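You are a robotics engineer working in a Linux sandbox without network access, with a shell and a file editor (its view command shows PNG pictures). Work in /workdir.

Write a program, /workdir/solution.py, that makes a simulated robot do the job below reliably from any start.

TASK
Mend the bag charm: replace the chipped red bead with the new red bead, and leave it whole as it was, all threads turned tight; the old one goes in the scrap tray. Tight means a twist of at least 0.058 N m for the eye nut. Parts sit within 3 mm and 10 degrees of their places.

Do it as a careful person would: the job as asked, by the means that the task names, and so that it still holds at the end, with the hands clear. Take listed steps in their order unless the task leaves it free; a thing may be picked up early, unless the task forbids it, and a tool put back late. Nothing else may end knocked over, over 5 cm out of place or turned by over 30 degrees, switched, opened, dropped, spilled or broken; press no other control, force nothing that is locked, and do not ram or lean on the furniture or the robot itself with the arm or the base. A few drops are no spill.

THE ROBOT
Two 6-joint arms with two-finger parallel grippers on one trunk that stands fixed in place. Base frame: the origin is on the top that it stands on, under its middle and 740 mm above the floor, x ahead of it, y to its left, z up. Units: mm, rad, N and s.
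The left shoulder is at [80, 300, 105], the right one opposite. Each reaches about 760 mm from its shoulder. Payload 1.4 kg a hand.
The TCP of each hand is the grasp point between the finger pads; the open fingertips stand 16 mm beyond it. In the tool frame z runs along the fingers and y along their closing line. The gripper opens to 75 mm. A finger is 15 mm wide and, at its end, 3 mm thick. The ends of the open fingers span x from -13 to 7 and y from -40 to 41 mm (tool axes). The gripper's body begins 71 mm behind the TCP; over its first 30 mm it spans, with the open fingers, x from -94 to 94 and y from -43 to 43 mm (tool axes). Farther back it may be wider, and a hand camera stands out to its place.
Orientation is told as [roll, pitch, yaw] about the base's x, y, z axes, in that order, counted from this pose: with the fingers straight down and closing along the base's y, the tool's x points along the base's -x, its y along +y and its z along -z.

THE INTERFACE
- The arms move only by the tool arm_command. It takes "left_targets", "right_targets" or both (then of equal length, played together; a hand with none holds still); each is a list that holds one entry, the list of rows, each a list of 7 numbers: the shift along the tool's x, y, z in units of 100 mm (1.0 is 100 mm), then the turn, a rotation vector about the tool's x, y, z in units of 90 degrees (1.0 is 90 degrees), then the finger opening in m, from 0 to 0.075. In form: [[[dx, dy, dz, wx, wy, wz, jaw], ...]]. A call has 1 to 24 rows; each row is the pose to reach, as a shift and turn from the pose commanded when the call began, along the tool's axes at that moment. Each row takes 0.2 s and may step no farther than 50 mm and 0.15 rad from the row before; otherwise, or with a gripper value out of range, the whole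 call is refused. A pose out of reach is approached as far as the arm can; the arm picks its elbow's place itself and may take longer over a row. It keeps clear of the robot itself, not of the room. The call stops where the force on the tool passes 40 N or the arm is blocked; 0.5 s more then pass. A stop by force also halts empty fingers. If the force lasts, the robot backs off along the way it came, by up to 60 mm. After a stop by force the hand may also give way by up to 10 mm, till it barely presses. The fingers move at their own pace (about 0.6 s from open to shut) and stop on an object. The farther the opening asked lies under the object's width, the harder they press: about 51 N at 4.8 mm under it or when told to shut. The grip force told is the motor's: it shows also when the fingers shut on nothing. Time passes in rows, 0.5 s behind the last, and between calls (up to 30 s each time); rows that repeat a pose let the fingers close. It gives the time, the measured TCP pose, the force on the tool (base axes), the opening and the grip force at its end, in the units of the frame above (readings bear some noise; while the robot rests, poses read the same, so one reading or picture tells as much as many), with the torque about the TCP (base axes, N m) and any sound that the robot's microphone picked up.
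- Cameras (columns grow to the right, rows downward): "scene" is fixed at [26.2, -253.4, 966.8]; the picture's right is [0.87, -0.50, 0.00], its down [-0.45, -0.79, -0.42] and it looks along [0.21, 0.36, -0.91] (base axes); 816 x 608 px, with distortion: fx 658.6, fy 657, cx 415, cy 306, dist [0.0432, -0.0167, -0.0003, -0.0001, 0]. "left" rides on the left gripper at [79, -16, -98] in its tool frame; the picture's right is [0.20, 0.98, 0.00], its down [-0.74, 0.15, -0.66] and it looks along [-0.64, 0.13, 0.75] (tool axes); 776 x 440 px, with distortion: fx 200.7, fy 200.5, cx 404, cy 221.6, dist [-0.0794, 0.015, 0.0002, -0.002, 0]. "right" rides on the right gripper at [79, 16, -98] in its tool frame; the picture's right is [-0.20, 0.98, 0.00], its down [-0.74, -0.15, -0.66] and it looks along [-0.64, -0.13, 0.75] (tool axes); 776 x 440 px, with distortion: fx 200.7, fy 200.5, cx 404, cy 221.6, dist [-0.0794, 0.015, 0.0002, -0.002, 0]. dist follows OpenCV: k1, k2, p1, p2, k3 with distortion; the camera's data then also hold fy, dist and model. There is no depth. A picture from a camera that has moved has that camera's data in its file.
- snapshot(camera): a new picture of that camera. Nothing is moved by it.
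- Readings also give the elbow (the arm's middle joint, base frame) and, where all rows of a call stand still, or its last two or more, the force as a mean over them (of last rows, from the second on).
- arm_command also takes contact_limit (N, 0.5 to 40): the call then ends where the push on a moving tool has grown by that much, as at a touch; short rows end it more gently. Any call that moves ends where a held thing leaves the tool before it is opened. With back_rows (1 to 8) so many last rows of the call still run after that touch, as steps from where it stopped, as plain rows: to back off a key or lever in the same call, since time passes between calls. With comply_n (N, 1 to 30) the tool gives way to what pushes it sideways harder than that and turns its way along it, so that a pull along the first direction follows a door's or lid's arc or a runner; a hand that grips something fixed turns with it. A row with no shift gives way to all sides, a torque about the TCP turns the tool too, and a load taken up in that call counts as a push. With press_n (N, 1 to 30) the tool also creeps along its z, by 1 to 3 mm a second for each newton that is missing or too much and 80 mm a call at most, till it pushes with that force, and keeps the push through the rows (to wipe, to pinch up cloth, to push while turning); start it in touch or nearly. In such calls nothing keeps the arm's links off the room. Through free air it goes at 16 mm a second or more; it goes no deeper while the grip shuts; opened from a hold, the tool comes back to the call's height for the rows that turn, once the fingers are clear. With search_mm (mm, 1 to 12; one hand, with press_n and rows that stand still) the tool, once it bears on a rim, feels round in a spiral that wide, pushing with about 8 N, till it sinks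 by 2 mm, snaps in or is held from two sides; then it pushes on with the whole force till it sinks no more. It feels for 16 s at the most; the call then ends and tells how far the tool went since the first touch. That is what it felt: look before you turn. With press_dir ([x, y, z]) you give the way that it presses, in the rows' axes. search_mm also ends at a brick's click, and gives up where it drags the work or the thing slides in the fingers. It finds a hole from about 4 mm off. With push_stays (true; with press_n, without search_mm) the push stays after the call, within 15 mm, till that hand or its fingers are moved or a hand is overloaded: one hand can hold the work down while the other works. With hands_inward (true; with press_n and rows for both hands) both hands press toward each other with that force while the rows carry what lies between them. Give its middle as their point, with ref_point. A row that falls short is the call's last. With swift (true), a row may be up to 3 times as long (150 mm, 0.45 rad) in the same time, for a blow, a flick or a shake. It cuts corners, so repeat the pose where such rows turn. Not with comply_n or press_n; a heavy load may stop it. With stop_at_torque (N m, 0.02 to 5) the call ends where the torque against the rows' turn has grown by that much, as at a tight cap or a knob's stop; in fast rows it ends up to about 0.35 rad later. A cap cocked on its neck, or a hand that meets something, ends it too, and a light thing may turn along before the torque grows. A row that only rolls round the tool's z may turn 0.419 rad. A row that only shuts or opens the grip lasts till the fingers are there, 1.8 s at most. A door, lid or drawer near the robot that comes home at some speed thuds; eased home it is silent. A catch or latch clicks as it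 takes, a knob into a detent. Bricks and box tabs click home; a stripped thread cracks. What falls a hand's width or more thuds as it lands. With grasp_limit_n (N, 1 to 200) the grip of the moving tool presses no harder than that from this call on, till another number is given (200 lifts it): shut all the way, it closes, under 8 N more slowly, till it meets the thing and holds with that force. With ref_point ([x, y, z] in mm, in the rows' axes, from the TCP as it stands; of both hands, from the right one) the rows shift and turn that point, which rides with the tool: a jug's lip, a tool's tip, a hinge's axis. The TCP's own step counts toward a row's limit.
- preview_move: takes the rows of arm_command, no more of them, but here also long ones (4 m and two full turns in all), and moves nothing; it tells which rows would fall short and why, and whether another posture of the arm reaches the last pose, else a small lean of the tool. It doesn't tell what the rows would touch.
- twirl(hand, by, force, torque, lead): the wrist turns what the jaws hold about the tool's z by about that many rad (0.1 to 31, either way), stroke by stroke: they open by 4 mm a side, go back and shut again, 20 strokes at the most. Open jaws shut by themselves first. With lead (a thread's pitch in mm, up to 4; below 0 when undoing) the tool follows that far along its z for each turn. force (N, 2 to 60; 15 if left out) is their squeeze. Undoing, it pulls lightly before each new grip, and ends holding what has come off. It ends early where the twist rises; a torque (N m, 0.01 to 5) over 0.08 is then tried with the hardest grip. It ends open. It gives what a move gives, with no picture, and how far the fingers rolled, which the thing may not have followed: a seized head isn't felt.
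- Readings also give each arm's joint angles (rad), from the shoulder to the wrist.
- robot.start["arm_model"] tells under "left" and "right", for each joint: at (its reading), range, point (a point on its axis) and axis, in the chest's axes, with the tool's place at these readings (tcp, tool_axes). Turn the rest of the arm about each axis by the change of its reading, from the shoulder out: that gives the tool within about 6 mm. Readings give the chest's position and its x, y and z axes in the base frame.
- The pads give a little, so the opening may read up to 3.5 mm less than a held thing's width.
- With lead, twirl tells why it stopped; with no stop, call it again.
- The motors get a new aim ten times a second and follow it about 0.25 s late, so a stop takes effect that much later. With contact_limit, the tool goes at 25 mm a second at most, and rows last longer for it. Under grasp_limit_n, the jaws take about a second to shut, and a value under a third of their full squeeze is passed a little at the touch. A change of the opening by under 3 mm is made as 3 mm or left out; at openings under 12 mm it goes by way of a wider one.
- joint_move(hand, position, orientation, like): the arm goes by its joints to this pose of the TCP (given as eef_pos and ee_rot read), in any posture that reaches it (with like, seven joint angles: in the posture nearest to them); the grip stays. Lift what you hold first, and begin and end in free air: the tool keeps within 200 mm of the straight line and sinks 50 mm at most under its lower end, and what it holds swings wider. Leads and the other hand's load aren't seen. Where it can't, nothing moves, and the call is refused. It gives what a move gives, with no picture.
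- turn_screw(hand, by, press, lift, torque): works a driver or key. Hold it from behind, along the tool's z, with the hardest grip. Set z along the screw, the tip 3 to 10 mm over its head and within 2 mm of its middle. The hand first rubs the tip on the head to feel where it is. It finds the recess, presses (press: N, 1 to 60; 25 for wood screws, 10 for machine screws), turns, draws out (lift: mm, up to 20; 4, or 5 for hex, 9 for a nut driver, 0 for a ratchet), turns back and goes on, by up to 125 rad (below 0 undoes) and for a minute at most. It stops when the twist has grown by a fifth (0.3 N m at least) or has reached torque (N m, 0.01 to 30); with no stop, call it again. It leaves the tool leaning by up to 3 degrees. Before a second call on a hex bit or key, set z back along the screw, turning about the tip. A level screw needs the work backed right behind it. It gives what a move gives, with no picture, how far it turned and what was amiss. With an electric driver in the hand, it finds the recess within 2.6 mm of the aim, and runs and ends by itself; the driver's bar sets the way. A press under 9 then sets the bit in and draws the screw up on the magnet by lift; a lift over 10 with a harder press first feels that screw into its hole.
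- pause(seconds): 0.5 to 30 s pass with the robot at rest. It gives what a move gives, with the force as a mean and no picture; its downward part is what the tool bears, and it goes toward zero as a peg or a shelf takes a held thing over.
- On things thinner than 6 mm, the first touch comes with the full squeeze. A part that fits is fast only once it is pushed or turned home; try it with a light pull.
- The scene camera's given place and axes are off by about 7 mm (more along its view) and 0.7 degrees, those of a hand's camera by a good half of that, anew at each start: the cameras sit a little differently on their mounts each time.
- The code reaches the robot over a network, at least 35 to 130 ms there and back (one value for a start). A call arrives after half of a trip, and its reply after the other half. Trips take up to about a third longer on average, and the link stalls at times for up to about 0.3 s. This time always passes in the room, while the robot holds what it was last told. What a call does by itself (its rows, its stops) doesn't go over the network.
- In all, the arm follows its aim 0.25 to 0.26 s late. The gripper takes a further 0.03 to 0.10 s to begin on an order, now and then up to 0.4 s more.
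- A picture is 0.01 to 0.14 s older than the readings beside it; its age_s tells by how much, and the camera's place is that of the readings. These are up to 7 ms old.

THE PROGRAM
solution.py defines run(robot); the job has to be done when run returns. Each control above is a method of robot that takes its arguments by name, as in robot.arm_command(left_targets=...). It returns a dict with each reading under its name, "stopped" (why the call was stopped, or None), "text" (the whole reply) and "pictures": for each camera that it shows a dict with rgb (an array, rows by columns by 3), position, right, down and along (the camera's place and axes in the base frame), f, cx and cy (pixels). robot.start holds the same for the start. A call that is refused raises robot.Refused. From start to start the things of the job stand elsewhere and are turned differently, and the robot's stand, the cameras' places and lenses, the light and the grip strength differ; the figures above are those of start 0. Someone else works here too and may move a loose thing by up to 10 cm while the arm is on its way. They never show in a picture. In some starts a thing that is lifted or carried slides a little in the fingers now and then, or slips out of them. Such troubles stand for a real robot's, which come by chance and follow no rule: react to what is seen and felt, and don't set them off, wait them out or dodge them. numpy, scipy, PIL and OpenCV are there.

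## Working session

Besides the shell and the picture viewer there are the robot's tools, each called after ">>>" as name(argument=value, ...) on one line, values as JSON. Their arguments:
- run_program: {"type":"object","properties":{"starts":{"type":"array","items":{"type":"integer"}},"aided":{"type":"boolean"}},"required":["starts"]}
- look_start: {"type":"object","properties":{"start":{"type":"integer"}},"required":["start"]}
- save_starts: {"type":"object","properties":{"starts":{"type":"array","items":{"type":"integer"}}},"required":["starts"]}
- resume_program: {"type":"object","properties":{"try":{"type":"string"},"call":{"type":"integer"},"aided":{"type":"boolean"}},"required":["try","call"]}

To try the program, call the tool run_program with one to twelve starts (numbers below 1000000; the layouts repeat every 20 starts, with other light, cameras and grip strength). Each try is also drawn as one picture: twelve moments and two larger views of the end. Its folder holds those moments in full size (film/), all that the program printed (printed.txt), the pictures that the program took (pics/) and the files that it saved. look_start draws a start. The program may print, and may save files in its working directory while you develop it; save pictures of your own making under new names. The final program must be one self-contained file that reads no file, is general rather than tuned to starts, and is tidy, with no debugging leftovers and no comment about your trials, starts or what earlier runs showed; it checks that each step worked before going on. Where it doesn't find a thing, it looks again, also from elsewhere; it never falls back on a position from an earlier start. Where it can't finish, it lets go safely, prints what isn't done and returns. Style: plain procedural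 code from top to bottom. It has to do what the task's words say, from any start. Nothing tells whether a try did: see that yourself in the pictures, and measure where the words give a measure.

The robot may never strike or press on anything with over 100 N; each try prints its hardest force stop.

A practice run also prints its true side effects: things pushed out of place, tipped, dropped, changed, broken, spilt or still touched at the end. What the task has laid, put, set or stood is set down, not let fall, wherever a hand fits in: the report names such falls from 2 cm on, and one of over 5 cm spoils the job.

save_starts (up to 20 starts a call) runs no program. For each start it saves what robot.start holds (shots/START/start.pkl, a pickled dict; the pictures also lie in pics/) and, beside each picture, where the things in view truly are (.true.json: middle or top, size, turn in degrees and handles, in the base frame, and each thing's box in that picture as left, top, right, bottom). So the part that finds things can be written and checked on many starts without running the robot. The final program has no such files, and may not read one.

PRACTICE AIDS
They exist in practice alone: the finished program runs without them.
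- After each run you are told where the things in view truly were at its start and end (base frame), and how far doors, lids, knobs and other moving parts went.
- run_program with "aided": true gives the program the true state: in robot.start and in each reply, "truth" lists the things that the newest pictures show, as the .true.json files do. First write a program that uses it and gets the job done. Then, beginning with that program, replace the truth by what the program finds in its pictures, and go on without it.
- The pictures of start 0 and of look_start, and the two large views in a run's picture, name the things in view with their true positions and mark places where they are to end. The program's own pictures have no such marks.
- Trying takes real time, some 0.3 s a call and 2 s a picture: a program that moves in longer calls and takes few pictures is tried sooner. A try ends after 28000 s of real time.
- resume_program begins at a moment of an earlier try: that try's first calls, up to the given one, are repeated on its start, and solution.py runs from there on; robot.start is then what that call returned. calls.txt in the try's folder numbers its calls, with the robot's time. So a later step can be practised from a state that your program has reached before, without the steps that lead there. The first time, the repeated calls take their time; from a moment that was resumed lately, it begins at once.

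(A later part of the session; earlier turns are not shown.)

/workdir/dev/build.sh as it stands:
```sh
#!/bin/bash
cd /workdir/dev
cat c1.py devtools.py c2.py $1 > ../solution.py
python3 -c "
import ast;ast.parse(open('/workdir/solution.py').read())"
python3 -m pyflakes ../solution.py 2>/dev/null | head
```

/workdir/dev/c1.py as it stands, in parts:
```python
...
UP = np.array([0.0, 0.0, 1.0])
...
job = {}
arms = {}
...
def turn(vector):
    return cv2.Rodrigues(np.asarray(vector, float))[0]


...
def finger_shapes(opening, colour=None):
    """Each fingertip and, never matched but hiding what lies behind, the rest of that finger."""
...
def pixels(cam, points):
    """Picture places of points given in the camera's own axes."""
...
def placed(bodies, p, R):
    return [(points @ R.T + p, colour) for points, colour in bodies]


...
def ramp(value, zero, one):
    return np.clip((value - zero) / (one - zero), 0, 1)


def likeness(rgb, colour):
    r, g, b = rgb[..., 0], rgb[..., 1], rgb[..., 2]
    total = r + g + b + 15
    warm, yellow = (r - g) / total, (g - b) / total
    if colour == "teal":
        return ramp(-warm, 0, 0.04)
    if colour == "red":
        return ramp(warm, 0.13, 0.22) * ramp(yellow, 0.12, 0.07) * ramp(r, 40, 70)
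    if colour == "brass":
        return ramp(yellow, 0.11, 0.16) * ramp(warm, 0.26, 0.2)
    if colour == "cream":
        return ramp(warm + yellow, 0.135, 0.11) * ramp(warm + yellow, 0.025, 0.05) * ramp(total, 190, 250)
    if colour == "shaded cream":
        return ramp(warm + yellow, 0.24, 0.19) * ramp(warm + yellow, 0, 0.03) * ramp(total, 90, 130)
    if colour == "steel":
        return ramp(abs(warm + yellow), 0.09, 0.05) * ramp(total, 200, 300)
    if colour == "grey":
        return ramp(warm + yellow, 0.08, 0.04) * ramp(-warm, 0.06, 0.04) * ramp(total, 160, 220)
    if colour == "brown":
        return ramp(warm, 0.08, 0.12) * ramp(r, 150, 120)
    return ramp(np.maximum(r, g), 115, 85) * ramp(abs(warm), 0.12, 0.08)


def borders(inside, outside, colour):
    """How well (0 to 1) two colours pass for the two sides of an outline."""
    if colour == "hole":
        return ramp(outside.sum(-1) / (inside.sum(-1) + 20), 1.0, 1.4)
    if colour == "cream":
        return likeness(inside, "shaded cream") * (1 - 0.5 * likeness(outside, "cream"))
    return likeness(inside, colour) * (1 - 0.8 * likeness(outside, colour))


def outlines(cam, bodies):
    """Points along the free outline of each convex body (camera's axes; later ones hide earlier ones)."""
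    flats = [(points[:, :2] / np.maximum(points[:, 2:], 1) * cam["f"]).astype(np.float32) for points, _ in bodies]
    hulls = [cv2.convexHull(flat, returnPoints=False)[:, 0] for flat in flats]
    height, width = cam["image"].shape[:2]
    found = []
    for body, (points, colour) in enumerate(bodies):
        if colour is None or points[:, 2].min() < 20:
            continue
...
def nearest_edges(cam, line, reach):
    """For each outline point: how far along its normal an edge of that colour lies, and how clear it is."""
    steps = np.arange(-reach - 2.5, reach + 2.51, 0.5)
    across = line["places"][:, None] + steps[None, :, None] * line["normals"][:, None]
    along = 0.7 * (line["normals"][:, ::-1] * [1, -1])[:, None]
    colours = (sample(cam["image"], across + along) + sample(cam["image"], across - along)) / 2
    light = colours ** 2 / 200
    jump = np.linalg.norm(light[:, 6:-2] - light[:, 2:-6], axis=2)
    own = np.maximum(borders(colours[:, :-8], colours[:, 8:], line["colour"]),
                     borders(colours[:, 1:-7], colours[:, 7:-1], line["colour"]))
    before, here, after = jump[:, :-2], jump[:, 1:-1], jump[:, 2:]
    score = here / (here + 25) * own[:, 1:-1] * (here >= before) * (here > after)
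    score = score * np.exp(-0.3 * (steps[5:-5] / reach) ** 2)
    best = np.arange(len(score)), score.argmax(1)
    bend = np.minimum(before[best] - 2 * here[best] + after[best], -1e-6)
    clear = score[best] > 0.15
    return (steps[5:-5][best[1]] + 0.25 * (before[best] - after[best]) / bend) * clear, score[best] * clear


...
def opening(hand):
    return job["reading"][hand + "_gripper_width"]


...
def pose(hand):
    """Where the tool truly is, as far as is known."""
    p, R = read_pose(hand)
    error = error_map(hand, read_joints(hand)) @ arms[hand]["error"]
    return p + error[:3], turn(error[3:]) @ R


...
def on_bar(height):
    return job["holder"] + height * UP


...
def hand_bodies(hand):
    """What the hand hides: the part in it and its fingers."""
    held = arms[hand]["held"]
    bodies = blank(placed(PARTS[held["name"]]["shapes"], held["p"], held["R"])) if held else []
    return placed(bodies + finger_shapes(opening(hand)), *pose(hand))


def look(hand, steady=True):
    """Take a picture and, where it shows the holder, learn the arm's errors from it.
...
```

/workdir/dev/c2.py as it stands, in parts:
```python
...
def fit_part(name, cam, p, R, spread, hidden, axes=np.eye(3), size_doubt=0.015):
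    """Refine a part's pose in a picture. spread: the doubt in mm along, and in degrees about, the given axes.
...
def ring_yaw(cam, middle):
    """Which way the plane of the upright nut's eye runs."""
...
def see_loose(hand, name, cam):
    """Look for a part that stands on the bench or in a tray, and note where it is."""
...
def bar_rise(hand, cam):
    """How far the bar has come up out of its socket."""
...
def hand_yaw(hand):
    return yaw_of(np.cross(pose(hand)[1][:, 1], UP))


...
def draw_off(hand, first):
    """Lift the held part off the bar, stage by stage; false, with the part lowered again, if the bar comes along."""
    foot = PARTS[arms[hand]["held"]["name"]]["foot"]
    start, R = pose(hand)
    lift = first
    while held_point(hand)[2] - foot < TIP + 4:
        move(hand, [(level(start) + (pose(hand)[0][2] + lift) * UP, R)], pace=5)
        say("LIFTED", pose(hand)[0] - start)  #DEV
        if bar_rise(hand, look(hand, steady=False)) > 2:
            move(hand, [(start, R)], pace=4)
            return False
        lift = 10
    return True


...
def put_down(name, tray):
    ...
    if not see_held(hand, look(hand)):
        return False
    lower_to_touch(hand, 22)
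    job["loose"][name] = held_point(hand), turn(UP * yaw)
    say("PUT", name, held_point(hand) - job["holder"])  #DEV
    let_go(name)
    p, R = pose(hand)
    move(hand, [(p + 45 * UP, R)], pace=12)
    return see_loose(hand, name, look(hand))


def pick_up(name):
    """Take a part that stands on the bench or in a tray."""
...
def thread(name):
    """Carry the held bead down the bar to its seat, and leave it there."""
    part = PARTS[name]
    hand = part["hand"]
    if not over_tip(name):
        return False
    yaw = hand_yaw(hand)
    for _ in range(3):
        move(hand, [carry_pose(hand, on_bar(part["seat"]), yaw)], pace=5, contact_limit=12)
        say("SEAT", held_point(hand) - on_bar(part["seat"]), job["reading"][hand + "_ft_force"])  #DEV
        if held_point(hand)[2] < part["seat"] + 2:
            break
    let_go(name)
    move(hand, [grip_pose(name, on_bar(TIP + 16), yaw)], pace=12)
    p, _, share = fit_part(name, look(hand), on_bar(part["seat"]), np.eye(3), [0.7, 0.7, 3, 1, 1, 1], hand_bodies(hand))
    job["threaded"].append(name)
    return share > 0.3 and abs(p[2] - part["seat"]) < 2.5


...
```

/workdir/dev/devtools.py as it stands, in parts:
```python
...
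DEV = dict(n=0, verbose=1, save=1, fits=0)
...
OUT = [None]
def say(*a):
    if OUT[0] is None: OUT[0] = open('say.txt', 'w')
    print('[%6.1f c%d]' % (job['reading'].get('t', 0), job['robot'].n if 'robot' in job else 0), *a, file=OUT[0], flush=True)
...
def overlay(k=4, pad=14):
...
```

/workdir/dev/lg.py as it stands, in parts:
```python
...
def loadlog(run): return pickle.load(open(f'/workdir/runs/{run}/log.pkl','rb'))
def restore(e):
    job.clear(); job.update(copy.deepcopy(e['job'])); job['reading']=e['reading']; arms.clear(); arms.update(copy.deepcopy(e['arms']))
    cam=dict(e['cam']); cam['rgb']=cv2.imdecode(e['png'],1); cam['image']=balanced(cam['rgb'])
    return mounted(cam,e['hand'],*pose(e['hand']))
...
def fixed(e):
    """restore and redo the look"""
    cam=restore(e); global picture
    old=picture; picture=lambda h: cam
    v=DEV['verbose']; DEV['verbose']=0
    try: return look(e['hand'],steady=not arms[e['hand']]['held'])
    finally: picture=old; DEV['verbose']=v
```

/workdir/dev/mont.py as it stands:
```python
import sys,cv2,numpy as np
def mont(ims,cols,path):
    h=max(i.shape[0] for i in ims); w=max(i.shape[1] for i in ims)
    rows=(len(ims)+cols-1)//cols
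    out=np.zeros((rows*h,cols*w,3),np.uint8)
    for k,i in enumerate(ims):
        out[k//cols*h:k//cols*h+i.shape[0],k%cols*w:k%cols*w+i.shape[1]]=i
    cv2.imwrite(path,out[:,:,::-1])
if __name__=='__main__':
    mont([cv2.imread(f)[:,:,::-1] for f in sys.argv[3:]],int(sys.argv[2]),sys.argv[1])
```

```bash
cd /workdir/runs; for s in 20 25 29; do tail -5 019_start$s/say.txt | cut -c1-150; done;  grep -v "FIT look\|shut eye\|turned\|FIT eye\|NUT\|RECT" 019_start27/say.txt | cut -c1-150 | tail -42; cd ../dev; cat > v8.py <<'E'
from lg import *
ims=[]
for s in (20,25,29,27):
    L=loadlog('019_start%d'%s); e=L[-1]; cam=restore(e)
    name=list(job['loose'])[-1]
    ims.append(cv2.resize(np.ascontiguousarray(cam['rgb'][::-1,::-1][150:,180:580]),None,fx=2,fy=2))
mont(ims,2,'/tmp/a.png')
E
python3 v8.py
```

```text
[ 199.9 c122] PUT eye nut [ 54.29 135.4   26.51]
[ 202.4 c125] FIT look left [-0.05 -1.63  0.1   0.5  -0.17  0.06] (112, 127) 0.80
[ 202.4 c125] FIT eye nut [ 0.21 -0.79  0.17 -0.12  0.17 -2.26  0.06] 0.0:17/63 0.1:28/58
[ 202.4 c125] FIT eye nut [ 2.51 -3.53  0.94 -0.13  0.18 -2.12  0.06] 0.0:17/63 0.1:27/58
[ 202.4 c125] CHECKPOINT parking the nut 125
[ 190.3 c117] PUT eye nut [ 32.78 129.52  25.07]
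[ 192.6 c120] FIT look left [-0.05 -0.67  1.02 -0.11  0.63  0.15] (71, 119) 0.79
[ 192.6 c120] FIT eye nut [-0.07  0.25 -0.04  0.22 -0.08 -4.53 -0.  ] 0.0:14/61 0.1:34/58
[ 192.6 c120] FIT eye nut [ 5.3  -4.69  1.07  0.12 -0.02 -9.82 -0.09] 0.0:14/61 0.1:33/59
[ 192.6 c120] CHECKPOINT parking the nut 120
[ 206.5 c135] FIT look left [-0.1  -0.45 -0.49  0.13 -0.16 -0.11] (110, 114) 0.80
[ 206.5 c135] FIT eye nut [-0.96 -0.54  0.16  0.08 -0.72  1.25  0.18] 0.0:39/69 0.1:32/63
[ 206.5 c135] FIT eye nut [ 1.01 -3.22  1.25 -0.05 -0.16 -0.16  0.21] 0.0:38/71 0.1:31/63
[ 206.5 c135] FIT eye nut [-4.09  4.23 -0.94 -0.01  0.01 -0.3   0.12] 0.0:10/22 0.1:0/38
[ 206.5 c135] CHECKPOINT parking the nut 135
[ 204.4 c133] LIFTED [-0.23 -0.14 10.22]
[ 204.4 c134] RISE [-0.25  0.39 -0.29] 0.7
[ 205.8 c135] LIFTED [ 0.99  0.   19.6 ]
[ 205.8 c136] RISE [-0.26  0.45 -0.21] 0.61
[ 207.3 c137] LIFTED [-0.38  0.44 28.53]
[ 207.3 c138] RISE [-0.4   0.49 -0.22] 0.57
[ 207.3 c139] FIT cream bead [ 0.19  0.01  0.51 -0.    0.13  0.   -0.42] 0.0:55/58 0.1:16/23
[ 207.3 c139] HELD cream bead [ 0.39  0.01 11.96] [-0.06  0.18] 0.87 19.2
[ 210.5 c141] FIT cream bead [ 0.01 -0.02 -0.04  0.05 -0.01  0.01  0.2 ] 0.0:57/57 0.1:15/23
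[ 210.5 c141] HELD cream bead [ 0.4  -0.01 12.01] [-0.26 -1.41] 0.89 19.2
[ 210.5 c141] TRAY sorting tray [ 36. 195.   0.] -2 True
[ 212.6 c143] FIT cream bead [ 0.14 -0.08  0.    0.05 -0.26  0.01  0.06] 0.0:55/58 0.1:19/23
[ 212.6 c143] HELD cream bead [ 0.26 -0.1  12.05] [0.15 0.05] 0.9 19.2
[ 217.5 c149] TOUCH [28.37 26.51 25.04 22.99 22.73 22.63 22.68] [-3.0, 1.2, 5.0]
[ 218.2 c150] PUT cream bead [ 75.32 168.9   11.47]
[ 220.6 c153] FIT cream bead [ 0.07  0.62 -0.13  0.02  0.1  -4.4  -0.16] 0.0:79/90 0.1:22/22
[ 220.6 c153] LOOSE cream bead [ 75.39 169.52  11.34] 0.89
[ 220.6 c153] CHECKPOINT parking the cream bead 153
[ 226.2 c159] FIT spacer [ 0.41  0.32 -0.11  0.    0.13  0.03  0.09] 0.0:58/86
[ 227.3 c160] shut spacer l p [ -0.9   1.7 128.2] yaw -45.0 tilt 20.0 F [0.6, -0.3, 0.2] T [0.05, 0.03, 0.03] w 16.0 56.8 
[ 228.3 c161] LIFTED [-0.69  0.14  8.26]
[ 228.3 c162] RISE [-0.97  0.85  1.02] 0.77
[ 229.7 c163] LIFTED [-0.3   0.3  18.13]
[ 229.7 c164] RISE [-1.18  1.32  1.48] 0.79
[ 231.1 c165] LIFTED [ 0.34  0.55 28.94]
[ 231.1 c166] RISE [-0.93  1.17  1.5 ] 0.73
[ 232.3 c167] LIFTED [ 0.57 -1.42 36.8 ]
[ 232.3 c168] RISE [-0.81  0.82  0.9 ] 0.7
[ 233.7 c169] LIFTED [-0.4  -0.58 47.9 ]
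[ 233.7 c170] RISE [-0.83  0.76  1.13] 0.64
[ 233.7 c171] FIT spacer [-0.28  0.08 -0.35 -0.06  0.07  0.01  0.04] 0.0:43/45 0.1:17/23
[ 233.7 c171] HELD spacer [ 3.08  0.08 13.12] [-0.04 -0.07] 0.87 16.0
[ 237.2 c173] FIT spacer [-0.02 -0.01 -0.21 -0.17  0.7  -0.01 -0.3 ] 0.0:34/46 0.1:16/23
[ 237.2 c173] HELD spacer [ 3.17  0.07 13.31] [ 0.99 -1.07] 0.71 16.0
[ 237.2 c173] TRAY sorting tray [ 36. 195.   0.] -2 True
[ 239.3 c175] FIT spacer [ 0.26  0.01  0.05 -0.36 -1.02  0.02 -2.49] 0.0:35/46 0.1:18/23
[ 239.3 c175] HELD spacer [ 2.91  0.08 13.35] [-0.69  1.12] 0.76 16.0
[ 243.6 c180] TOUCH [26.24 23.92 22.35 21.94 21.81 21.64] [-0.1, -0.6, 7.5]
[ 244.4 c181] PUT spacer [ 37.37 209.02   8.33]
[ 246.8 c184] FIT spacer [-0.75 -0.66  0.63 -0.04  0.05  1.91  1.26] 0.0:40/77 0.1:14/22
[ 246.8 c184] FIT spacer [ 0.32 -0.22  1.88 -0.04  0.03  1.92  0.76] 0.0:41/78 0.1:14/22
[ 246.8 c184] CHECKPOINT parking the spacer 184
```

View /tmp/a.png

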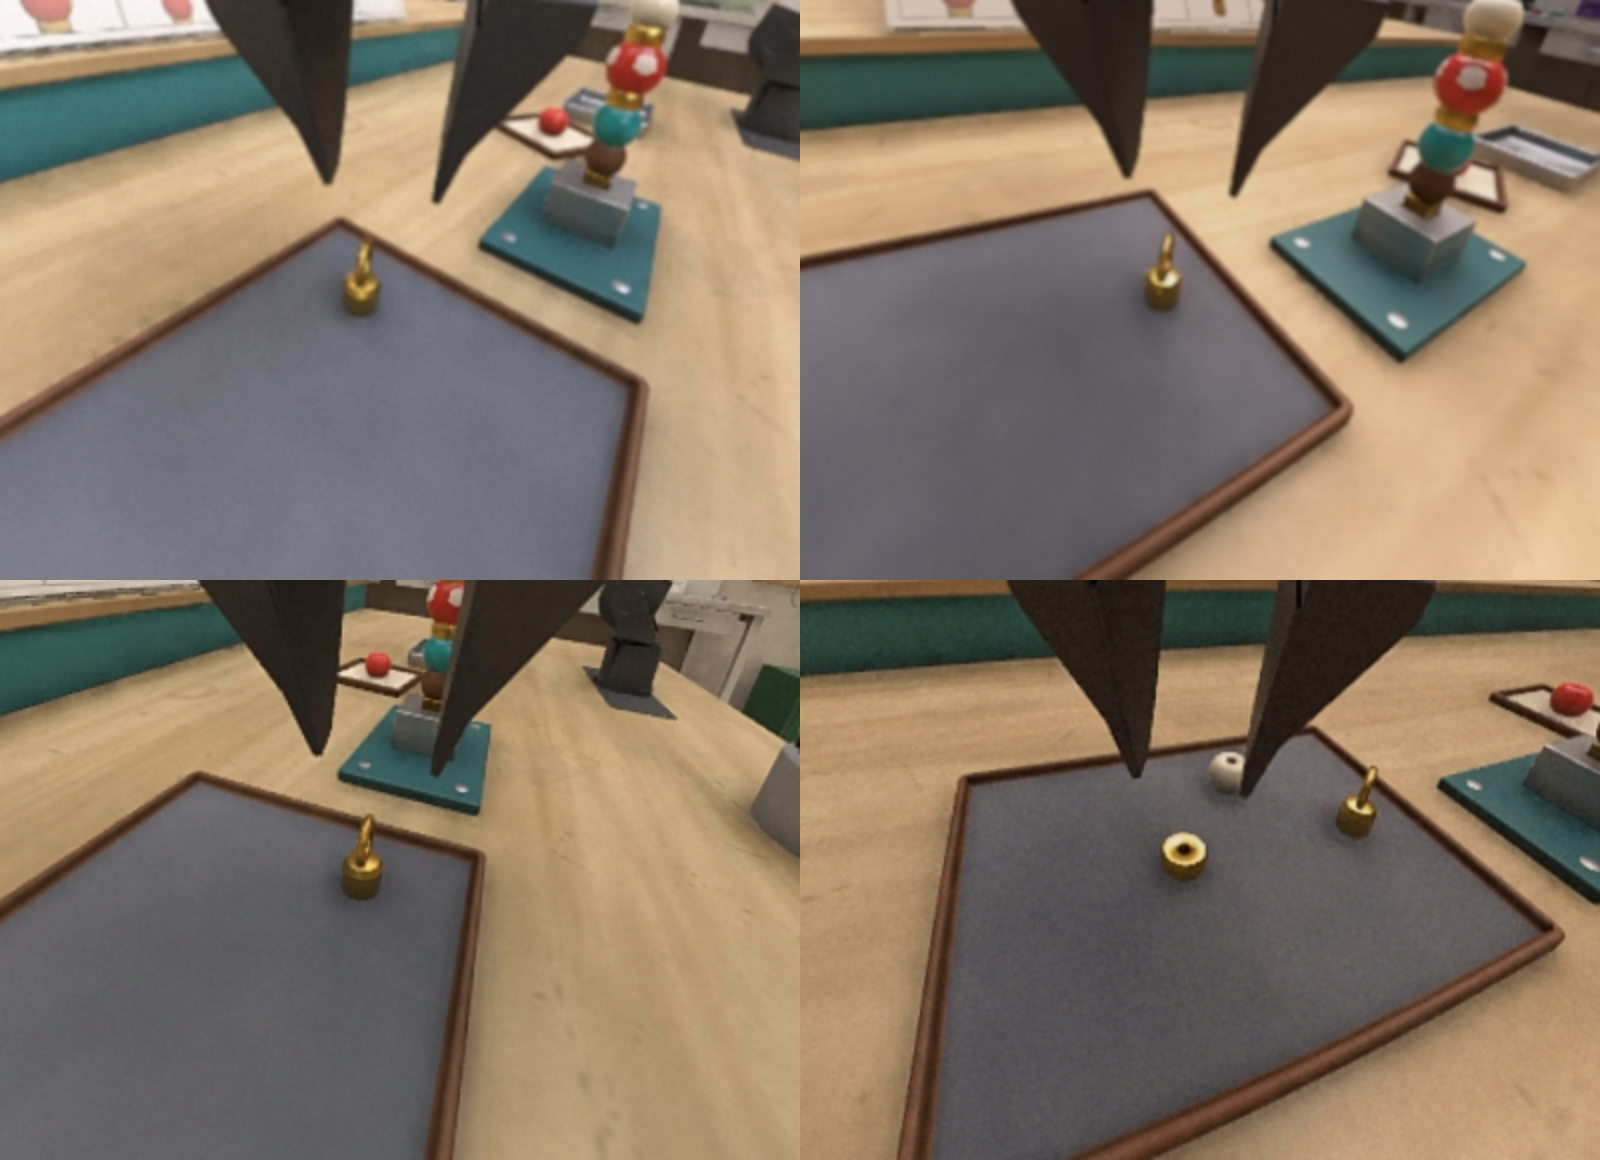

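```bash
cd /workdir/dev; cat > v8.py <<'E'
from lg import *
import lg
ims=[]
for s in (20,25,29,27):
    L=loadlog('019_start%d'%s); e=L[-1]; cam=fixed(e)
    name=list(job['loose'])[-1]; p=job['loose'][name][0]
    R = turn(UP * ring_yaw(cam, p)) if name == "eye nut" else np.eye(3)
    p,R,sh=fit_part(name, cam, p, R, [3,3,1.2,1,1,15], hand_bodies('left'))
    ims.append(cv2.resize(overlay(pad=8),None,fx=.8,fy=.8))
    u=pixels(cam,(p-cam['p'])@cam['R']).astype(int)
    print(cam['image'][u[1]-(12 if name=='eye nut' else 0),u[0]-14:u[0]-4].round().astype(int).tolist())
mont(ims,4,'/tmp/a.png')
E
python3 v8.py
```

```text
[ 202.4 c0] FIT eye nut [ 0.21 -0.79  0.17 -0.12  0.17 -2.26  0.06] 0.0:17/63 0.1:28/58
[[97, 98, 102], [96, 96, 100], [94, 95, 98], [93, 93, 98], [93, 92, 97], [91, 88, 89], [86, 78, 71], [84, 71, 50], [104, 83, 45], [139, 112, 57]]
[ 192.6 c0] FIT eye nut [-0.07  0.25 -0.04  0.22 -0.08 -4.53 -0.  ] 0.0:14/61 0.1:34/58
[[103, 99, 99], [102, 98, 98], [101, 97, 97], [101, 96, 97], [101, 96, 95], [103, 95, 91], [105, 92, 82], [102, 85, 66], [100, 81, 56], [116, 100, 73]]
[ 206.5 c0] FIT eye nut [-0.96 -0.54  0.16  0.08 -0.72  1.25  0.18] 0.0:39/69 0.1:32/63
[[91, 90, 95], [90, 89, 94], [89, 90, 94], [89, 90, 94], [91, 89, 92], [93, 87, 85], [93, 77, 62], [95, 69, 34], [138, 103, 48], [192, 152, 78]]
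[ 246.8 c0] FIT spacer [-0.75 -0.66  0.63 -0.04  0.05  1.91  1.26] 0.0:40/77 0.1:14/22
[[94, 90, 91], [93, 90, 88], [87, 81, 73], [82, 70, 49], [124, 110, 72], [184, 171, 118], [228, 215, 149], [236, 219, 145], [227, 203, 122], [209, 179, 96]]
```

View /tmp/a.png

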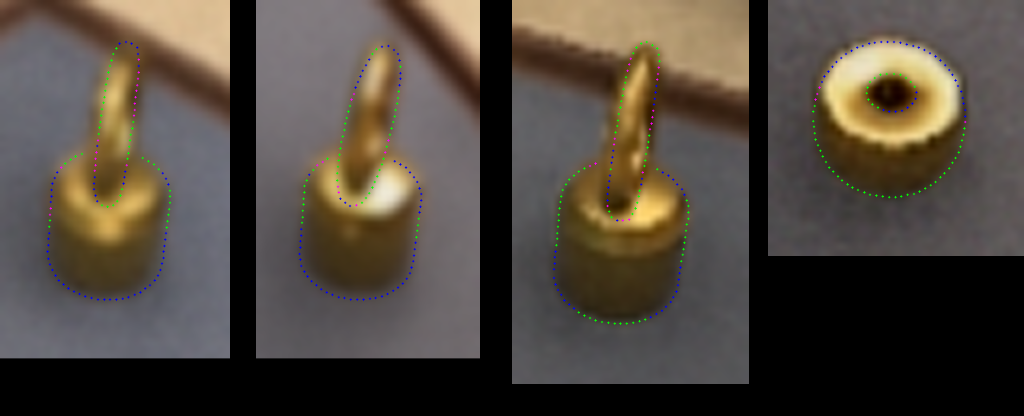

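```bash
cd /workdir/dev; python3 - <<'E'
s=open('c1.py').read()
s=s.replace('''def likeness(rgb, colour):
    r, g, b = rgb[..., 0], rgb[..., 1], rgb[..., 2]
    total = r + g + b + 15
    warm, yellow = (r - g) / total, (g - b) / total
''','''def tints(rgb):
    """Brightness, and the shares of red over green and of green over blue."""
    total = rgb[..., 0] + rgb[..., 1] + rgb[..., 2] + 15
    return total, (rgb[..., 0] - rgb[..., 1]) / total, (rgb[..., 1] - rgb[..., 2]) / total


def likeness(rgb, colour):
    r, g = rgb[..., 0], rgb[..., 1]
    total, warm, yellow = tints(rgb)
''')
s=s.replace('''    if colour == "shaded cream":
        return ramp(warm + yellow, 0.24, 0.19) * ramp(warm + yellow, 0, 0.03) * ramp(total, 90, 130)
''','')
a=s.index('def borders('); b=s.index('def outlines(')
s=s[:a]+'''def borders(inside, outside, colour):
    """How well (0 to 1) two colours pass for the two sides of an outline."""
    (total, warm, yellow), (other_total, _, other_yellow) = tints(inside), tints(outside)
    if colour == "hole":
        return ramp(other_total / total, 1.0, 1.4)
    if colour == "cream":
        shaded = ramp(warm + yellow, 0.24, 0.19) * ramp(warm + yellow, 0, 0.03) * ramp(total, 90, 130)
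        return shaded * (1 - 0.5 * likeness(outside, colour))
    if colour == "brass":
        glint = ramp(total, 480, 560) * ramp(total - other_total, 60, 140)
        return np.maximum(glint, ramp(yellow - other_yellow, 0.015, 0.06) * ramp(yellow, 0.05, 0.09) * ramp(warm, 0.26, 0.2))
    return likeness(inside, colour) * (1 - 0.8 * likeness(outside, colour))


'''+s[b:]
s=s.replace("    light = colours ** 2 / 200\n","    light = colours ** 2 / (1.6 * colours.mean((1, 2), keepdims=True) + 10)\n")
open('c1.py','w').write(s)
s=open('c2.py').read()
s=s.replace('''        if bar_rise(hand, look(hand, steady=False)) > 2:''','''        if bar_rise(hand, look(hand, steady=False)) > np.clip(0.4 * (pose(hand)[0] - start)[2], 1.8, 3.5):''')
open('c2.py','w').write(s)
E
python3 v8.py | grep FIT; cat > v9.py <<'E'
from lg import *
DEV['verbose']=0
for s in (20,25,29,27):
    L=loadlog('019_start%d'%s); out=[]
    for e in L[4:]:
        cam=fixed(e); h=e['hand']; OUT[0]=open('/dev/null','w')
        if arms[h]['held']:
            n=arms[h]['held']['name']; p,R=pose(h); held=arms[h]['held']
            m,f,sh=fit_part(n,cam,p+R@held['p'],R@held['R'],[2,.5,3,1,2,1],placed(finger_shapes(opening(h)),p,R),turn(UP*hand_yaw(h)),.06); out.append('h%s%d'%(n[0],sh*100))
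        elif 'nut height' in job and not job['loose']:
            p=on_bar(job['nut height']); m,f,sh=fit_part('eye nut',cam,p,turn(UP*ring_yaw(cam,p)),[.5,.5,1.5,1.5,1.5,8],hand_bodies(h)); out.append('n%d/%.1f'%(sh*100,m[2]))
        else:
            for n,(p,R) in job['loose'].items():
                if n!='new bead': m,f,sh=fit_part(n,cam,p,R,[3,3,1.2,1,1,15],hand_bodies(h)); out.append('L%s%d'%(n[0],sh*100))
        if not cam['fixed']: out.append('!')
    print(s,' '.join(out))
E
python3 v9.py
```

```text
[ 202.4 c0] FIT eye nut [-0.22 -0.49  0.39  0.44 -0.59 -8.54  0.57] 0.0:55/63 0.1:41/59
[ 192.6 c0] FIT eye nut [ 0.14 -0.2  -0.01  0.84 -0.48 -3.55 -0.09] 0.0:49/61 0.1:45/58
[ 206.5 c0] FIT eye nut [-0.8  -0.46  0.33  0.14 -0.2  -4.8   0.44] 0.0:62/69 0.1:45/64
[ 246.8 c0] FIT spacer [-0.68 -0.72  0.28 -0.16 -0.01  2.16  0.6 ] 0.0:69/77 0.1:14/22
20 he87 he81 he72 he73 he70 he83 he91 he90 he90 he89 Le77
25 he75 he82 he84 he91 he91 he93 he88 ! Le78 !
29 he87 he87 he97 he91 he82 he87 he78 he88 he91 he95 he93 he87 he87 Le80
27 he91 he81 he83 he88 he90 he95 he92 he91 he87 ! Le84 Le91 Le89 Le87 hc91 hc75 hc83 hc87 hc88 hc91 ! Le78 Lc89 Le87 Lc82 Le92 Lc89 Le91 Lc83 hs86 hs91 hs85 hs88 hs89 hs86 hs71 hs76 ! Le81 Lc98 Ls83
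```

```bash
cd /workdir/dev; python3 - <<'E'
s=open('c2.py').read()
s=s.replace('''    return see_loose(hand, name, look(hand))


def pick_up''','''    see_loose(hand, name, look(hand)) or say("NOT SEEN")
    return True


def pick_up''')
s=s.replace('''    return share > 0.3 and abs(p[2] - part["seat"]) < 2.5''','''    say("THREADED", share, p - on_bar(part["seat"]))
    return True''')
open('c2.py','w').write(s)
E
./build.sh
```

```text
(no output)
```

>>> run_program(starts=[20,25,27,29])

```text
start 20: the program ran to its end; ended at 728 s after 535 calls; force stops 0; side effects: none; picture: runs/020_start20/film.png
truly, at the start (base frame, mm): wooden bead middle [205.0, 100.0, 50.0], turned -90.0 degrees; turquoise bead middle [205.0, 100.0, 69.0], turned -90.0 degrees; brass spacer bead middle [205.0, 100.0, 83.0], turned -90.0 degrees; red bead middle [263.0, -41.0, 16.0], turned -116.0 degrees; brass spacer bead middle [205.0, 100.0, 115.0], turned -90.0 degrees; cream bead middle [205.0, 100.0, 128.0], turned -90.0 degrees; eye nut middle [205.0, 100.0, 152.0], turned -90.0 degrees; chipped red bead middle [205.0, 100.0, 99.0], turned -90.0 degrees; bead sorting tray middle [235.0, 295.0, 5.0], turned -90.0 degrees; scrap tray middle [230.0, -160.0, 9.0], turned -90.0 degrees; leaflet middle [577.0, 100.0, 203.0], turned -90.0 degrees; charm bar middle [205.0, 100.0, 80.0], turned -90.0 degrees; new bead tray middle [263.0, -41.0, 5.0], turned -116.0 degrees
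truly, at the end (base frame, mm): wooden bead middle [205.0, 100.0, 50.0], turned -89.0 degrees; turquoise bead middle [205.0, 100.0, 69.0], turned -89.0 degrees; brass spacer bead middle [205.0, 100.0, 83.0], turned -90.0 degrees; red bead middle [205.0, 100.0, 99.0], turned -145.0 degrees; brass spacer bead middle [205.0, 100.0, 115.0], turned -89.0 degrees; cream bead middle [205.0, 100.0, 128.0], turned -88.0 degrees; eye nut middle [205.0, 100.0, 152.0], turned -176.0 degrees; chipped red bead middle [234.0, -151.0, 16.0], turned -85.0 degrees; charm scrap top [230.0, -160.0, 4.0], turned -90.0 degrees; bead sorting tray middle [235.0, 295.0, 5.0], turned -90.0 degrees; scrap tray middle [230.0, -160.0, 9.0], turned -90.0 degrees; charm bar middle [205.0, 100.0, 80.0], turned -92.0 degrees; new bead tray middle [263.0, -41.0, 5.0], turned -116.0 degrees; leaflet middle [577.0, 100.0, 203.0], turned -90.0 degrees
The eye nut took a twist of 0.12 N m.
The charm is mended.

start 25: the program ran to its end; ended at 708 s after 523 calls; force stops 0; side effects: none; picture: runs/020_start25/film.png
truly, at the start (base frame, mm): wooden bead middle [255.0, 150.0, 50.0], turned -90.0 degrees; turquoise bead middle [255.0, 150.0, 69.0], turned -90.0 degrees; red bead middle [301.0, 12.0, 16.0], turned -66.0 degrees; brass spacer bead middle [255.0, 150.0, 115.0], turned -90.0 degrees; cream bead middle [255.0, 150.0, 128.0], turned -90.0 degrees; eye nut middle [255.0, 150.0, 152.0], turned -90.0 degrees; chipped red bead middle [255.0, 150.0, 99.0], turned -90.0 degrees; charm scrap top [280.0, -110.0, 4.0], turned -90.0 degrees; bead sorting tray middle [285.0, 345.0, 5.0], turned -90.0 degrees; charm bar middle [255.0, 150.0, 80.0], turned -90.0 degrees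; scrap tray middle [280.0, -110.0, 9.0], turned -90.0 degrees; leaflet middle [615.0, 172.0, 203.0], turned -90.0 degrees; new bead tray middle [301.0, 12.0, 5.0], turned -66.0 degrees
truly, at the end (base frame, mm): wooden bead middle [255.0, 150.0, 50.0], turned -90.0 degrees; turquoise bead middle [255.0, 150.0, 69.0], turned -90.0 degrees; brass spacer bead middle [255.0, 150.0, 83.0], turned -91.0 degrees; red bead middle [254.0, 150.0, 99.0], turned -98.0 degrees; brass spacer bead middle [254.0, 150.0, 115.0], turned -91.0 degrees; cream bead middle [255.0, 150.0, 128.0], turned -93.0 degrees; eye nut middle [255.0, 150.0, 152.0], turned -154.0 degrees; chipped red bead middle [279.0, -105.0, 16.0], turned -69.0 degrees; charm scrap top [280.0, -110.0, 4.0], turned -90.0 degrees; bead sorting tray middle [285.0, 345.0, 5.0], turned -90.0 degrees; charm bar middle [255.0, 150.0, 80.0], turned -92.0 degrees; scrap tray middle [280.0, -110.0, 9.0], turned -90.0 degrees; leaflet middle [615.0, 172.0, 203.0], turned -90.0 degrees; new bead tray middle [301.0, 12.0, 5.0], turned -66.0 degrees
The eye nut took a twist of 0.09 N m.
The charm is mended.

start 27: the program ran to its end; ended at 717 s after 537 calls; force stops 0; side effects: none; picture: runs/020_start27/film.png
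truly, at the start (base frame, mm): wooden bead middle [255.0, 100.0, 50.0], turned -90.0 degrees; turquoise bead middle [255.0, 100.0, 69.0], turned -90.0 degrees; brass spacer bead middle [255.0, 100.0, 83.0], turned -90.0 degrees; red bead middle [330.0, -32.0, 16.0], turned -88.0 degrees; brass spacer bead middle [255.0, 100.0, 115.0], turned -90.0 degrees; cream bead middle [255.0, 100.0, 128.0], turned -90.0 degrees; eye nut middle [255.0, 100.0, 152.0], turned -90.0 degrees; chipped red bead middle [255.0, 100.0, 99.0], turned -90.0 degrees; charm scrap top [151.0, 65.0, 4.0], turned 173.0 degrees; bead sorting tray middle [285.0, 295.0, 5.0], turned -90.0 degrees; charm bar middle [255.0, 100.0, 80.0], turned -90.0 degrees; new bead tray middle [330.0, -32.0, 5.0], turned -88.0 degrees; leaflet middle [627.0, 100.0, 203.0], turned -90.0 degrees; scrap tray middle [151.0, 65.0, 9.0], turned 173.0 degrees
truly, at the end (base frame, mm): wooden bead middle [255.0, 100.0, 50.0], turned -99.0 degrees; turquoise bead middle [255.0, 100.0, 69.0], turned -99.0 degrees; brass spacer bead middle [255.0, 100.0, 83.0], turned -100.0 degrees; red bead middle [255.0, 100.0, 99.0], turned -132.0 degrees; brass spacer bead middle [255.0, 100.0, 115.0], turned -98.0 degrees; cream bead middle [255.0, 100.0, 128.0], turned -107.0 degrees; eye nut middle [255.0, 100.0, 152.0], turned -164.0 degrees; chipped red bead middle [148.0, 91.0, 17.0], turned -118.0 degrees; charm scrap top [151.0, 65.0, 4.0], turned 173.0 degrees; bead sorting tray middle [284.0, 294.0, 5.0], turned -90.0 degrees; charm bar middle [255.0, 100.0, 80.0], turned -92.0 degrees; scrap tray middle [151.0, 65.0, 9.0], turned 173.0 degrees; new bead tray middle [330.0, -32.0, 5.0], turned -88.0 degrees; leaflet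 middle [627.0, 100.0, 203.0], turned -90.0 degrees
The eye nut took a twist of 0.12 N m.
The charm is mended.

start 29: the program ran to its end; ended at 686 s after 527 calls; force stops 0; side effects: none; picture: runs/020_start29/film.png
truly, at the start (base frame, mm): wooden bead middle [255.0, 0.0, 50.0], turned -90.0 degrees; turquoise bead middle [255.0, 0.0, 69.0], turned -90.0 degrees; brass spacer bead middle [255.0, 0.0, 83.0], turned -90.0 degrees; red bead middle [335.0, -138.0, 16.0], turned -97.0 degrees; brass spacer bead middle [255.0, 0.0, 115.0], turned -90.0 degrees; cream bead middle [255.0, 0.0, 128.0], turned -90.0 degrees; eye nut middle [255.0, 0.0, 152.0], turned -90.0 degrees; chipped red bead middle [255.0, 0.0, 99.0], turned -90.0 degrees; charm scrap top [280.0, -260.0, 4.0], turned -90.0 degrees; scrap tray middle [280.0, -260.0, 9.0], turned -90.0 degrees; bead sorting tray middle [285.0, 195.0, 5.0], turned -90.0 degrees; new bead tray middle [335.0, -138.0, 5.0], turned -97.0 degrees; charm bar middle [255.0, 0.0, 80.0], turned -90.0 degrees; leaflet middle [627.0, 0.0, 203.0], turned -90.0 degrees
truly, at the end (base frame, mm): wooden bead middle [255.0, 0.0, 50.0], turned -101.0 degrees; turquoise bead middle [255.0, 0.0, 69.0], turned -101.0 degrees; brass spacer bead middle [255.0, 1.0, 83.0], turned -98.0 degrees; red bead middle [255.0, 0.0, 99.0], turned -122.0 degrees; brass spacer bead middle [255.0, 0.0, 115.0], turned -101.0 degrees; cream bead middle [255.0, 0.0, 128.0], turned -120.0 degrees; eye nut middle [255.0, 0.0, 152.0], turned -179.0 degrees; chipped red bead middle [291.0, -256.0, 16.0], turned -84.0 degrees; charm scrap top [280.0, -260.0, 4.0], turned -90.0 degrees; scrap tray middle [280.0,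 -260.0, 9.0], turned -90.0 degrees; bead sorting tray middle [284.0, 195.0, 5.0], turned -90.0 degrees; new bead tray middle [334.0, -138.0, 5.0], turned -97.0 degrees; charm bar middle [255.0, 0.0, 80.0], turned -92.0 degrees
The eye nut took a twist of 0.10 N m.
The charm is mended.
```

```bash
cd /workdir/runs; for s in 20; do echo == $s; grep -v "FIT\|shut eye\|turned\|NUT\|RECT\|LIFTED\|RISE" 020_start$s/say.txt | cut -c1-150 | tail -130; done
```

```text
== 20
[   2.0 c3] TRAY sorting tray [ 21. 195.   0.] 2 True
[   4.8 c6] TRAY scrap tray [  36. -252.    0.] 2 True
[   4.8 c6] LOOSE new bead [  62.44 -138.98   15.19] 0.9
[ 194.5 c119] HELD eye nut [ 0.76  0.11 10.53] [-0.29 -0.36] 0.85 2.9
[ 198.5 c121] HELD eye nut [ 1.06  0.09 10.94] [-0.95  0.71] 0.88 2.9
[ 198.5 c121] TRAY sorting tray [ 21. 198.   0.] 2 True
[ 200.6 c123] HELD eye nut [ 0.97  0.06 10.7 ] [-0.33  0.51] 0.88 2.9
[ 206.1 c129] TOUCH [43.88 42.28 40.65 38.21 37.23 37.03 36.91] [0.6, 1.7, 7.9]
[ 206.9 c130] PUT eye nut [ 56.06 133.93  27.11]
[ 209.3 c133] LOOSE eye nut [ 55.99 134.61  27.19] 0.72
[ 209.3 c133] CHECKPOINT parking the nut 133
[ 216.6 c141] shut cream bead l p [ -1.6   2.6 138.1] yaw -54.2 tilt 20.2 F [-0.7, -1.1, 1.6] T [-0.02, 0.03, 0.03] w 18.3 50.6 
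[ 222.2 c150] HELD cream bead [ 0.89  0.08 11.04] [-0.19  0.2 ] 0.68 18.3
[ 225.7 c152] HELD cream bead [ 0.98  0.06 11.15] [-0.42 -0.3 ] 0.8 18.3
[ 225.7 c152] TRAY sorting tray [ 21. 198.   0.] 2 True
[ 227.9 c154] HELD cream bead [ 0.98  0.06 11.15] [0.06 0.11] 0.35 18.3
[ 232.2 c159] TOUCH [29.14 26.37 23.97 22.86 22.56 22.25] [-3.4, -0.8, 5.5]
[ 233.0 c160] PUT cream bead [ 59.4  195.71  11.76]
[ 235.6 c163] LOOSE cream bead [ 61.73 194.53  11.3 ] 0.87
[ 235.6 c163] CHECKPOINT parking the cream bead 163
[ 245.1 c173] shut spacer l p [ -1.7   2.2 128.8] yaw -54.4 tilt 20.0 F [0.6, 0.0, 0.6] T [0.06, 0.01, 0.0] w 15.4 50.9 
[ 250.1 c182] HELD spacer [ 2.06  0.24 12.98] [-0.2   0.46] 0.72 15.4
[ 254.0 c184] HELD spacer [ 2.01  0.16 13.13] [-0.25 -0.5 ] 0.87 15.4
[ 254.0 c184] TRAY sorting tray [ 24. 198.   0.] 2 True
[ 256.2 c186] HELD spacer [ 2.07  0.15 12.97] [-0.93  0.21] 0.78 15.4
[ 261.6 c192] TOUCH [27.94 25.96 24.36 22.56 22.62 22.22 22.02] [-4.6, -0.8, 8.1]
[ 262.4 c193] PUT spacer [ 61.75 253.71   9.32]
[ 265.2 c196] LOOSE spacer [ 62.35 254.12   8.83] 0.86
[ 265.2 c196] CHECKPOINT parking the spacer 196
[ 278.9 c207] shut chipped bead r p [ -1.8  -3.4 111.5] yaw 68.9 tilt 28.1 F [0.7, 1.2, 0.3] T [0.02, 0.0, 0.0] w 24.9 51.1 
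[ 288.2 c222] HELD chipped bead [ 2.35  0.26 12.89] [0.21 0.23] 0.81 24.9
[ 292.1 c224] HELD chipped bead [ 2.74  0.17 12.34] [0.4  1.66] 0.76 24.9
[ 292.1 c224] TRAY scrap tray [  36. -252.    0.] 2 True
[ 294.3 c226] HELD chipped bead [ 2.76  0.07 11.69] [-0.05  0.11] 0.52 24.9
[ 300.3 c233] TOUCH [36.24 33.59 30.73 29.21 27.18 26.88 26.81 26.74] [-2.0, 0.1, 4.9]
[ 301.1 c234] PUT chipped bead [  37.35 -248.11   15.33]
[ 303.5 c237] NOT SEEN
[ 303.5 c237] CHECKPOINT scrapping 237
[ 306.1 c239] LOOSE new bead [  62.45 -138.06   15.26] 0.95
[ 307.9 c241] LOOSE new bead [  62.51 -137.27   15.38] 0.74
[ 311.5 c245] shut new bead r p [  62.  -142.    24.5] yaw 89.7 tilt 27.9 F [-1.1, -0.6, 0.9] T [0.02, 0.0, 0.02] w 23.8 50.5 
[ 312.9 c247] HELD new bead [ 0.96 -0.07 10.35] [ 0.17 -0.13] 0.87 23.8
[ 312.9 c247] CHECKPOINT picking up the new bead 247
[ 318.4 c253] HELD new bead [ 0.99  0.15 10.48] [0.13 0.33] 0.76 23.8
[ 321.1 c257] HELD new bead [ 0.97  0.39 10.6 ] [0.23 0.28] 0.63 23.8
[ 322.1 c259] HELD new bead [ 1.18  0.41 10.26] [0.39 0.08] 0.69 23.8
[ 324.0 c260] PUSH new bead (0, 0) [-0.63  0.32  3.81] [ 1.41 -0.82 -4.93] [-0.1, 2.5, 1.3]
[ 326.8 c261] SEAT [2.05 0.12 2.2 ] [-0.4, 1.0, 0.2]
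[ 327.6 c262] SEAT [-0.25  0.42  0.94] [0.6, -0.5, 1.2]
[ 330.4 c265] THREADED 0.972972972972973 [ 0.5  -0.39  0.67]
[ 330.4 c265] CHECKPOINT threading the new bead 265
[ 337.6 c268] LOOSE spacer [ 62.72 253.73   8.59] 0.82
[ 339.6 c270] LOOSE spacer [ 62.36 253.59   8.99] 0.83
[ 343.2 c274] shut spacer l p [ 61.1 256.   22.3] yaw -28.2 tilt 20.4 F [-1.0, -1.1, 1.8] T [0.04, -0.02, 0.01] w 15.2 50.8 
[ 344.7 c276] HELD spacer [ 3.74  0.04 13.85] [1.99 0.35] 0.71 15.2
[ 344.7 c276] CHECKPOINT picking up the spacer 276
[ 350.9 c282] HELD spacer [ 3.85  0.2  13.34] [-0.37 -0.03] 0.86 15.2
[ 352.8 c283] PUSH spacer (0, 0) [0.73 0.4  3.56] [-0.24 -0.28 -5.36] [0.8, -0.8, 1.9]
[ 354.6 c284] SEAT [ 1.05 -0.91 -0.45] [0.2, -1.3, 2.3]
[ 357.0 c287] THREADED 0.6944444444444444 [-0.33 -0.47 -0.23]
[ 357.0 c287] CHECKPOINT threading the spacer 287
[ 360.3 c289] LOOSE cream bead [ 62.14 194.17  10.63] 0.85
[ 362.1 c291] LOOSE cream bead [ 63.15 193.61  10.7 ] 0.78
[ 365.0 c294] shut cream bead l p [ 62.6 195.7  22.4] yaw -44.1 tilt 20.1 F [-0.3, 1.5, 2.3] T [0.02, 0.09, -0.03] w 18.0 50.8 
[ 366.4 c296] HELD cream bead [ 2.68  0.41 10.67] [ 0.97 -0.21] 0.62 18.0
[ 366.4 c296] CHECKPOINT picking up the cream bead 296
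[ 372.3 c302] HELD cream bead [ 2.73  0.39 10.71] [-0.02 -0.06] 0.62 18.0
[ 374.1 c303] PUSH cream bead (0, 0) [-0.27 -0.6   3.46] [-1.34 -0.18 -5.95] [1.1, -1.2, 0.6]
[ 375.5 c304] SEAT [ 0.06 -0.71  0.88] [-0.2, 0.0, 0.6]
[ 377.8 c307] THREADED 0.8651685393258427 [-0.15  0.06 -0.51]
[ 377.8 c307] CHECKPOINT threading the cream bead 307
[ 380.5 c309] LOOSE eye nut [ 56.53 135.16  27.32] 0.74
[ 382.3 c311] LOOSE eye nut [ 56.99 135.43  26.87] 0.78
[ 385.7 c315] HELD eye nut [ 0.49 -0.05 11.11] [0.49 0.06] 0.77 2.9
[ 385.7 c315] CHECKPOINT picking up the nut 315
[ 390.3 c320] HELD eye nut [ 0.52 -0.07 11.3 ] [-0.18  0.36] 0.81 2.9
[ 392.1 c321] PUSH eye nut (0, 0) [-0.22 -0.26  3.36] [ 1.14  0.76 -4.62] [-1.4, -0.2, 0.4]
[ 400.5 c326] TWIST 0.026 None
[ 419.5 c335] TWIST 0.039 None
[ 438.3 c345] TWIST 0.013 None
[ 455.5 c354] TWIST 0.022 None
[ 475.5 c364] TWIST 0.036 None
[ 493.6 c373] TWIST 0.008 None
[ 511.3 c382] TWIST 0.015 None
[ 528.5 c391] TWIST -0.035 None
[ 547.4 c402] TWIST -0.019 None
[ 568.2 c413] TWIST 0.022 None
[ 587.4 c423] TWIST -0.016 None
[ 605.9 c432] TWIST 0.03 None
[ 618.4 c437] TEXT ['stopped in row 10 (left hand): the torque grew by the amount asked; the commanded pose is now the measured one'] stopped in row 1
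[ 626.1 c444] TWIST 0.104 [ 0.03  0.04  0.01  0.02  0.04  0.01  0.01 -0.04 -0.02  0.02 -0.02  0.03]
[ 633.7 c451] TWIST 0.134 [ 0.03  0.04  0.01  0.02  0.04  0.01  0.01 -0.04 -0.02  0.02 -0.02  0.03]
[ 638.1 c455] TWIST 0.102 stopped in row 10 (left hand): the torque grew by the amount asked; the commanded pose is now the measured one
[ 644.1 c462] TEXT ['stopped in row 2 (left hand): the torque grew by the amount asked; the commanded pose is now the measured one'] stopped in row 2 
[ 651.7 c469] TWIST 0.12 [ 0.03  0.04  0.01  0.02  0.04  0.01  0.01 -0.04 -0.02  0.02 -0.02  0.03  0.1 ]
[ 659.4 c476] TWIST 0.144 [ 0.03  0.04  0.01  0.02  0.04  0.01  0.01 -0.04 -0.02  0.02 -0.02  0.03  0.1 ]
[ 663.8 c480] TWIST 0.107 stopped in row 2 (left hand): the torque grew by the amount asked; the commanded pose is now the measured one
[ 668.8 c486] TEXT ['stopped in row 2 (left hand): the torque grew by the amount asked; the commanded pose is now the measured one'] stopped in row 2 
[ 676.4 c493] TWIST 0.119 [ 0.03  0.04  0.01  0.02  0.04  0.01  0.01 -0.04 -0.02  0.02 -0.02  0.03  0.1   0.11]
[ 684.0 c500] TWIST 0.157 [ 0.03  0.04  0.01  0.02  0.04  0.01  0.01 -0.04 -0.02  0.02 -0.02  0.03  0.1   0.11]
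[ 688.4 c504] TWIST 0.117 stopped in row 2 (left hand): the torque grew by the amount asked; the commanded pose is now the measured one
[ 697.8 c511] TEXT ['stopped in row 2 (left hand): the torque grew by the amount asked; the commanded pose is now the measured one'] stopped in row 2 
[ 705.4 c518] TWIST 0.247 [ 0.03  0.04  0.01  0.02  0.04  0.01  0.01 -0.04 -0.02  0.02 -0.02  0.03  0.1   0.11  0.12]
[ 710.0 c522] TWIST 0.193 stopped in row 2 (left hand): the torque grew by the amount asked; the commanded pose is now the measured one
[ 723.7 c534] CHECKPOINT screwing on 534
```

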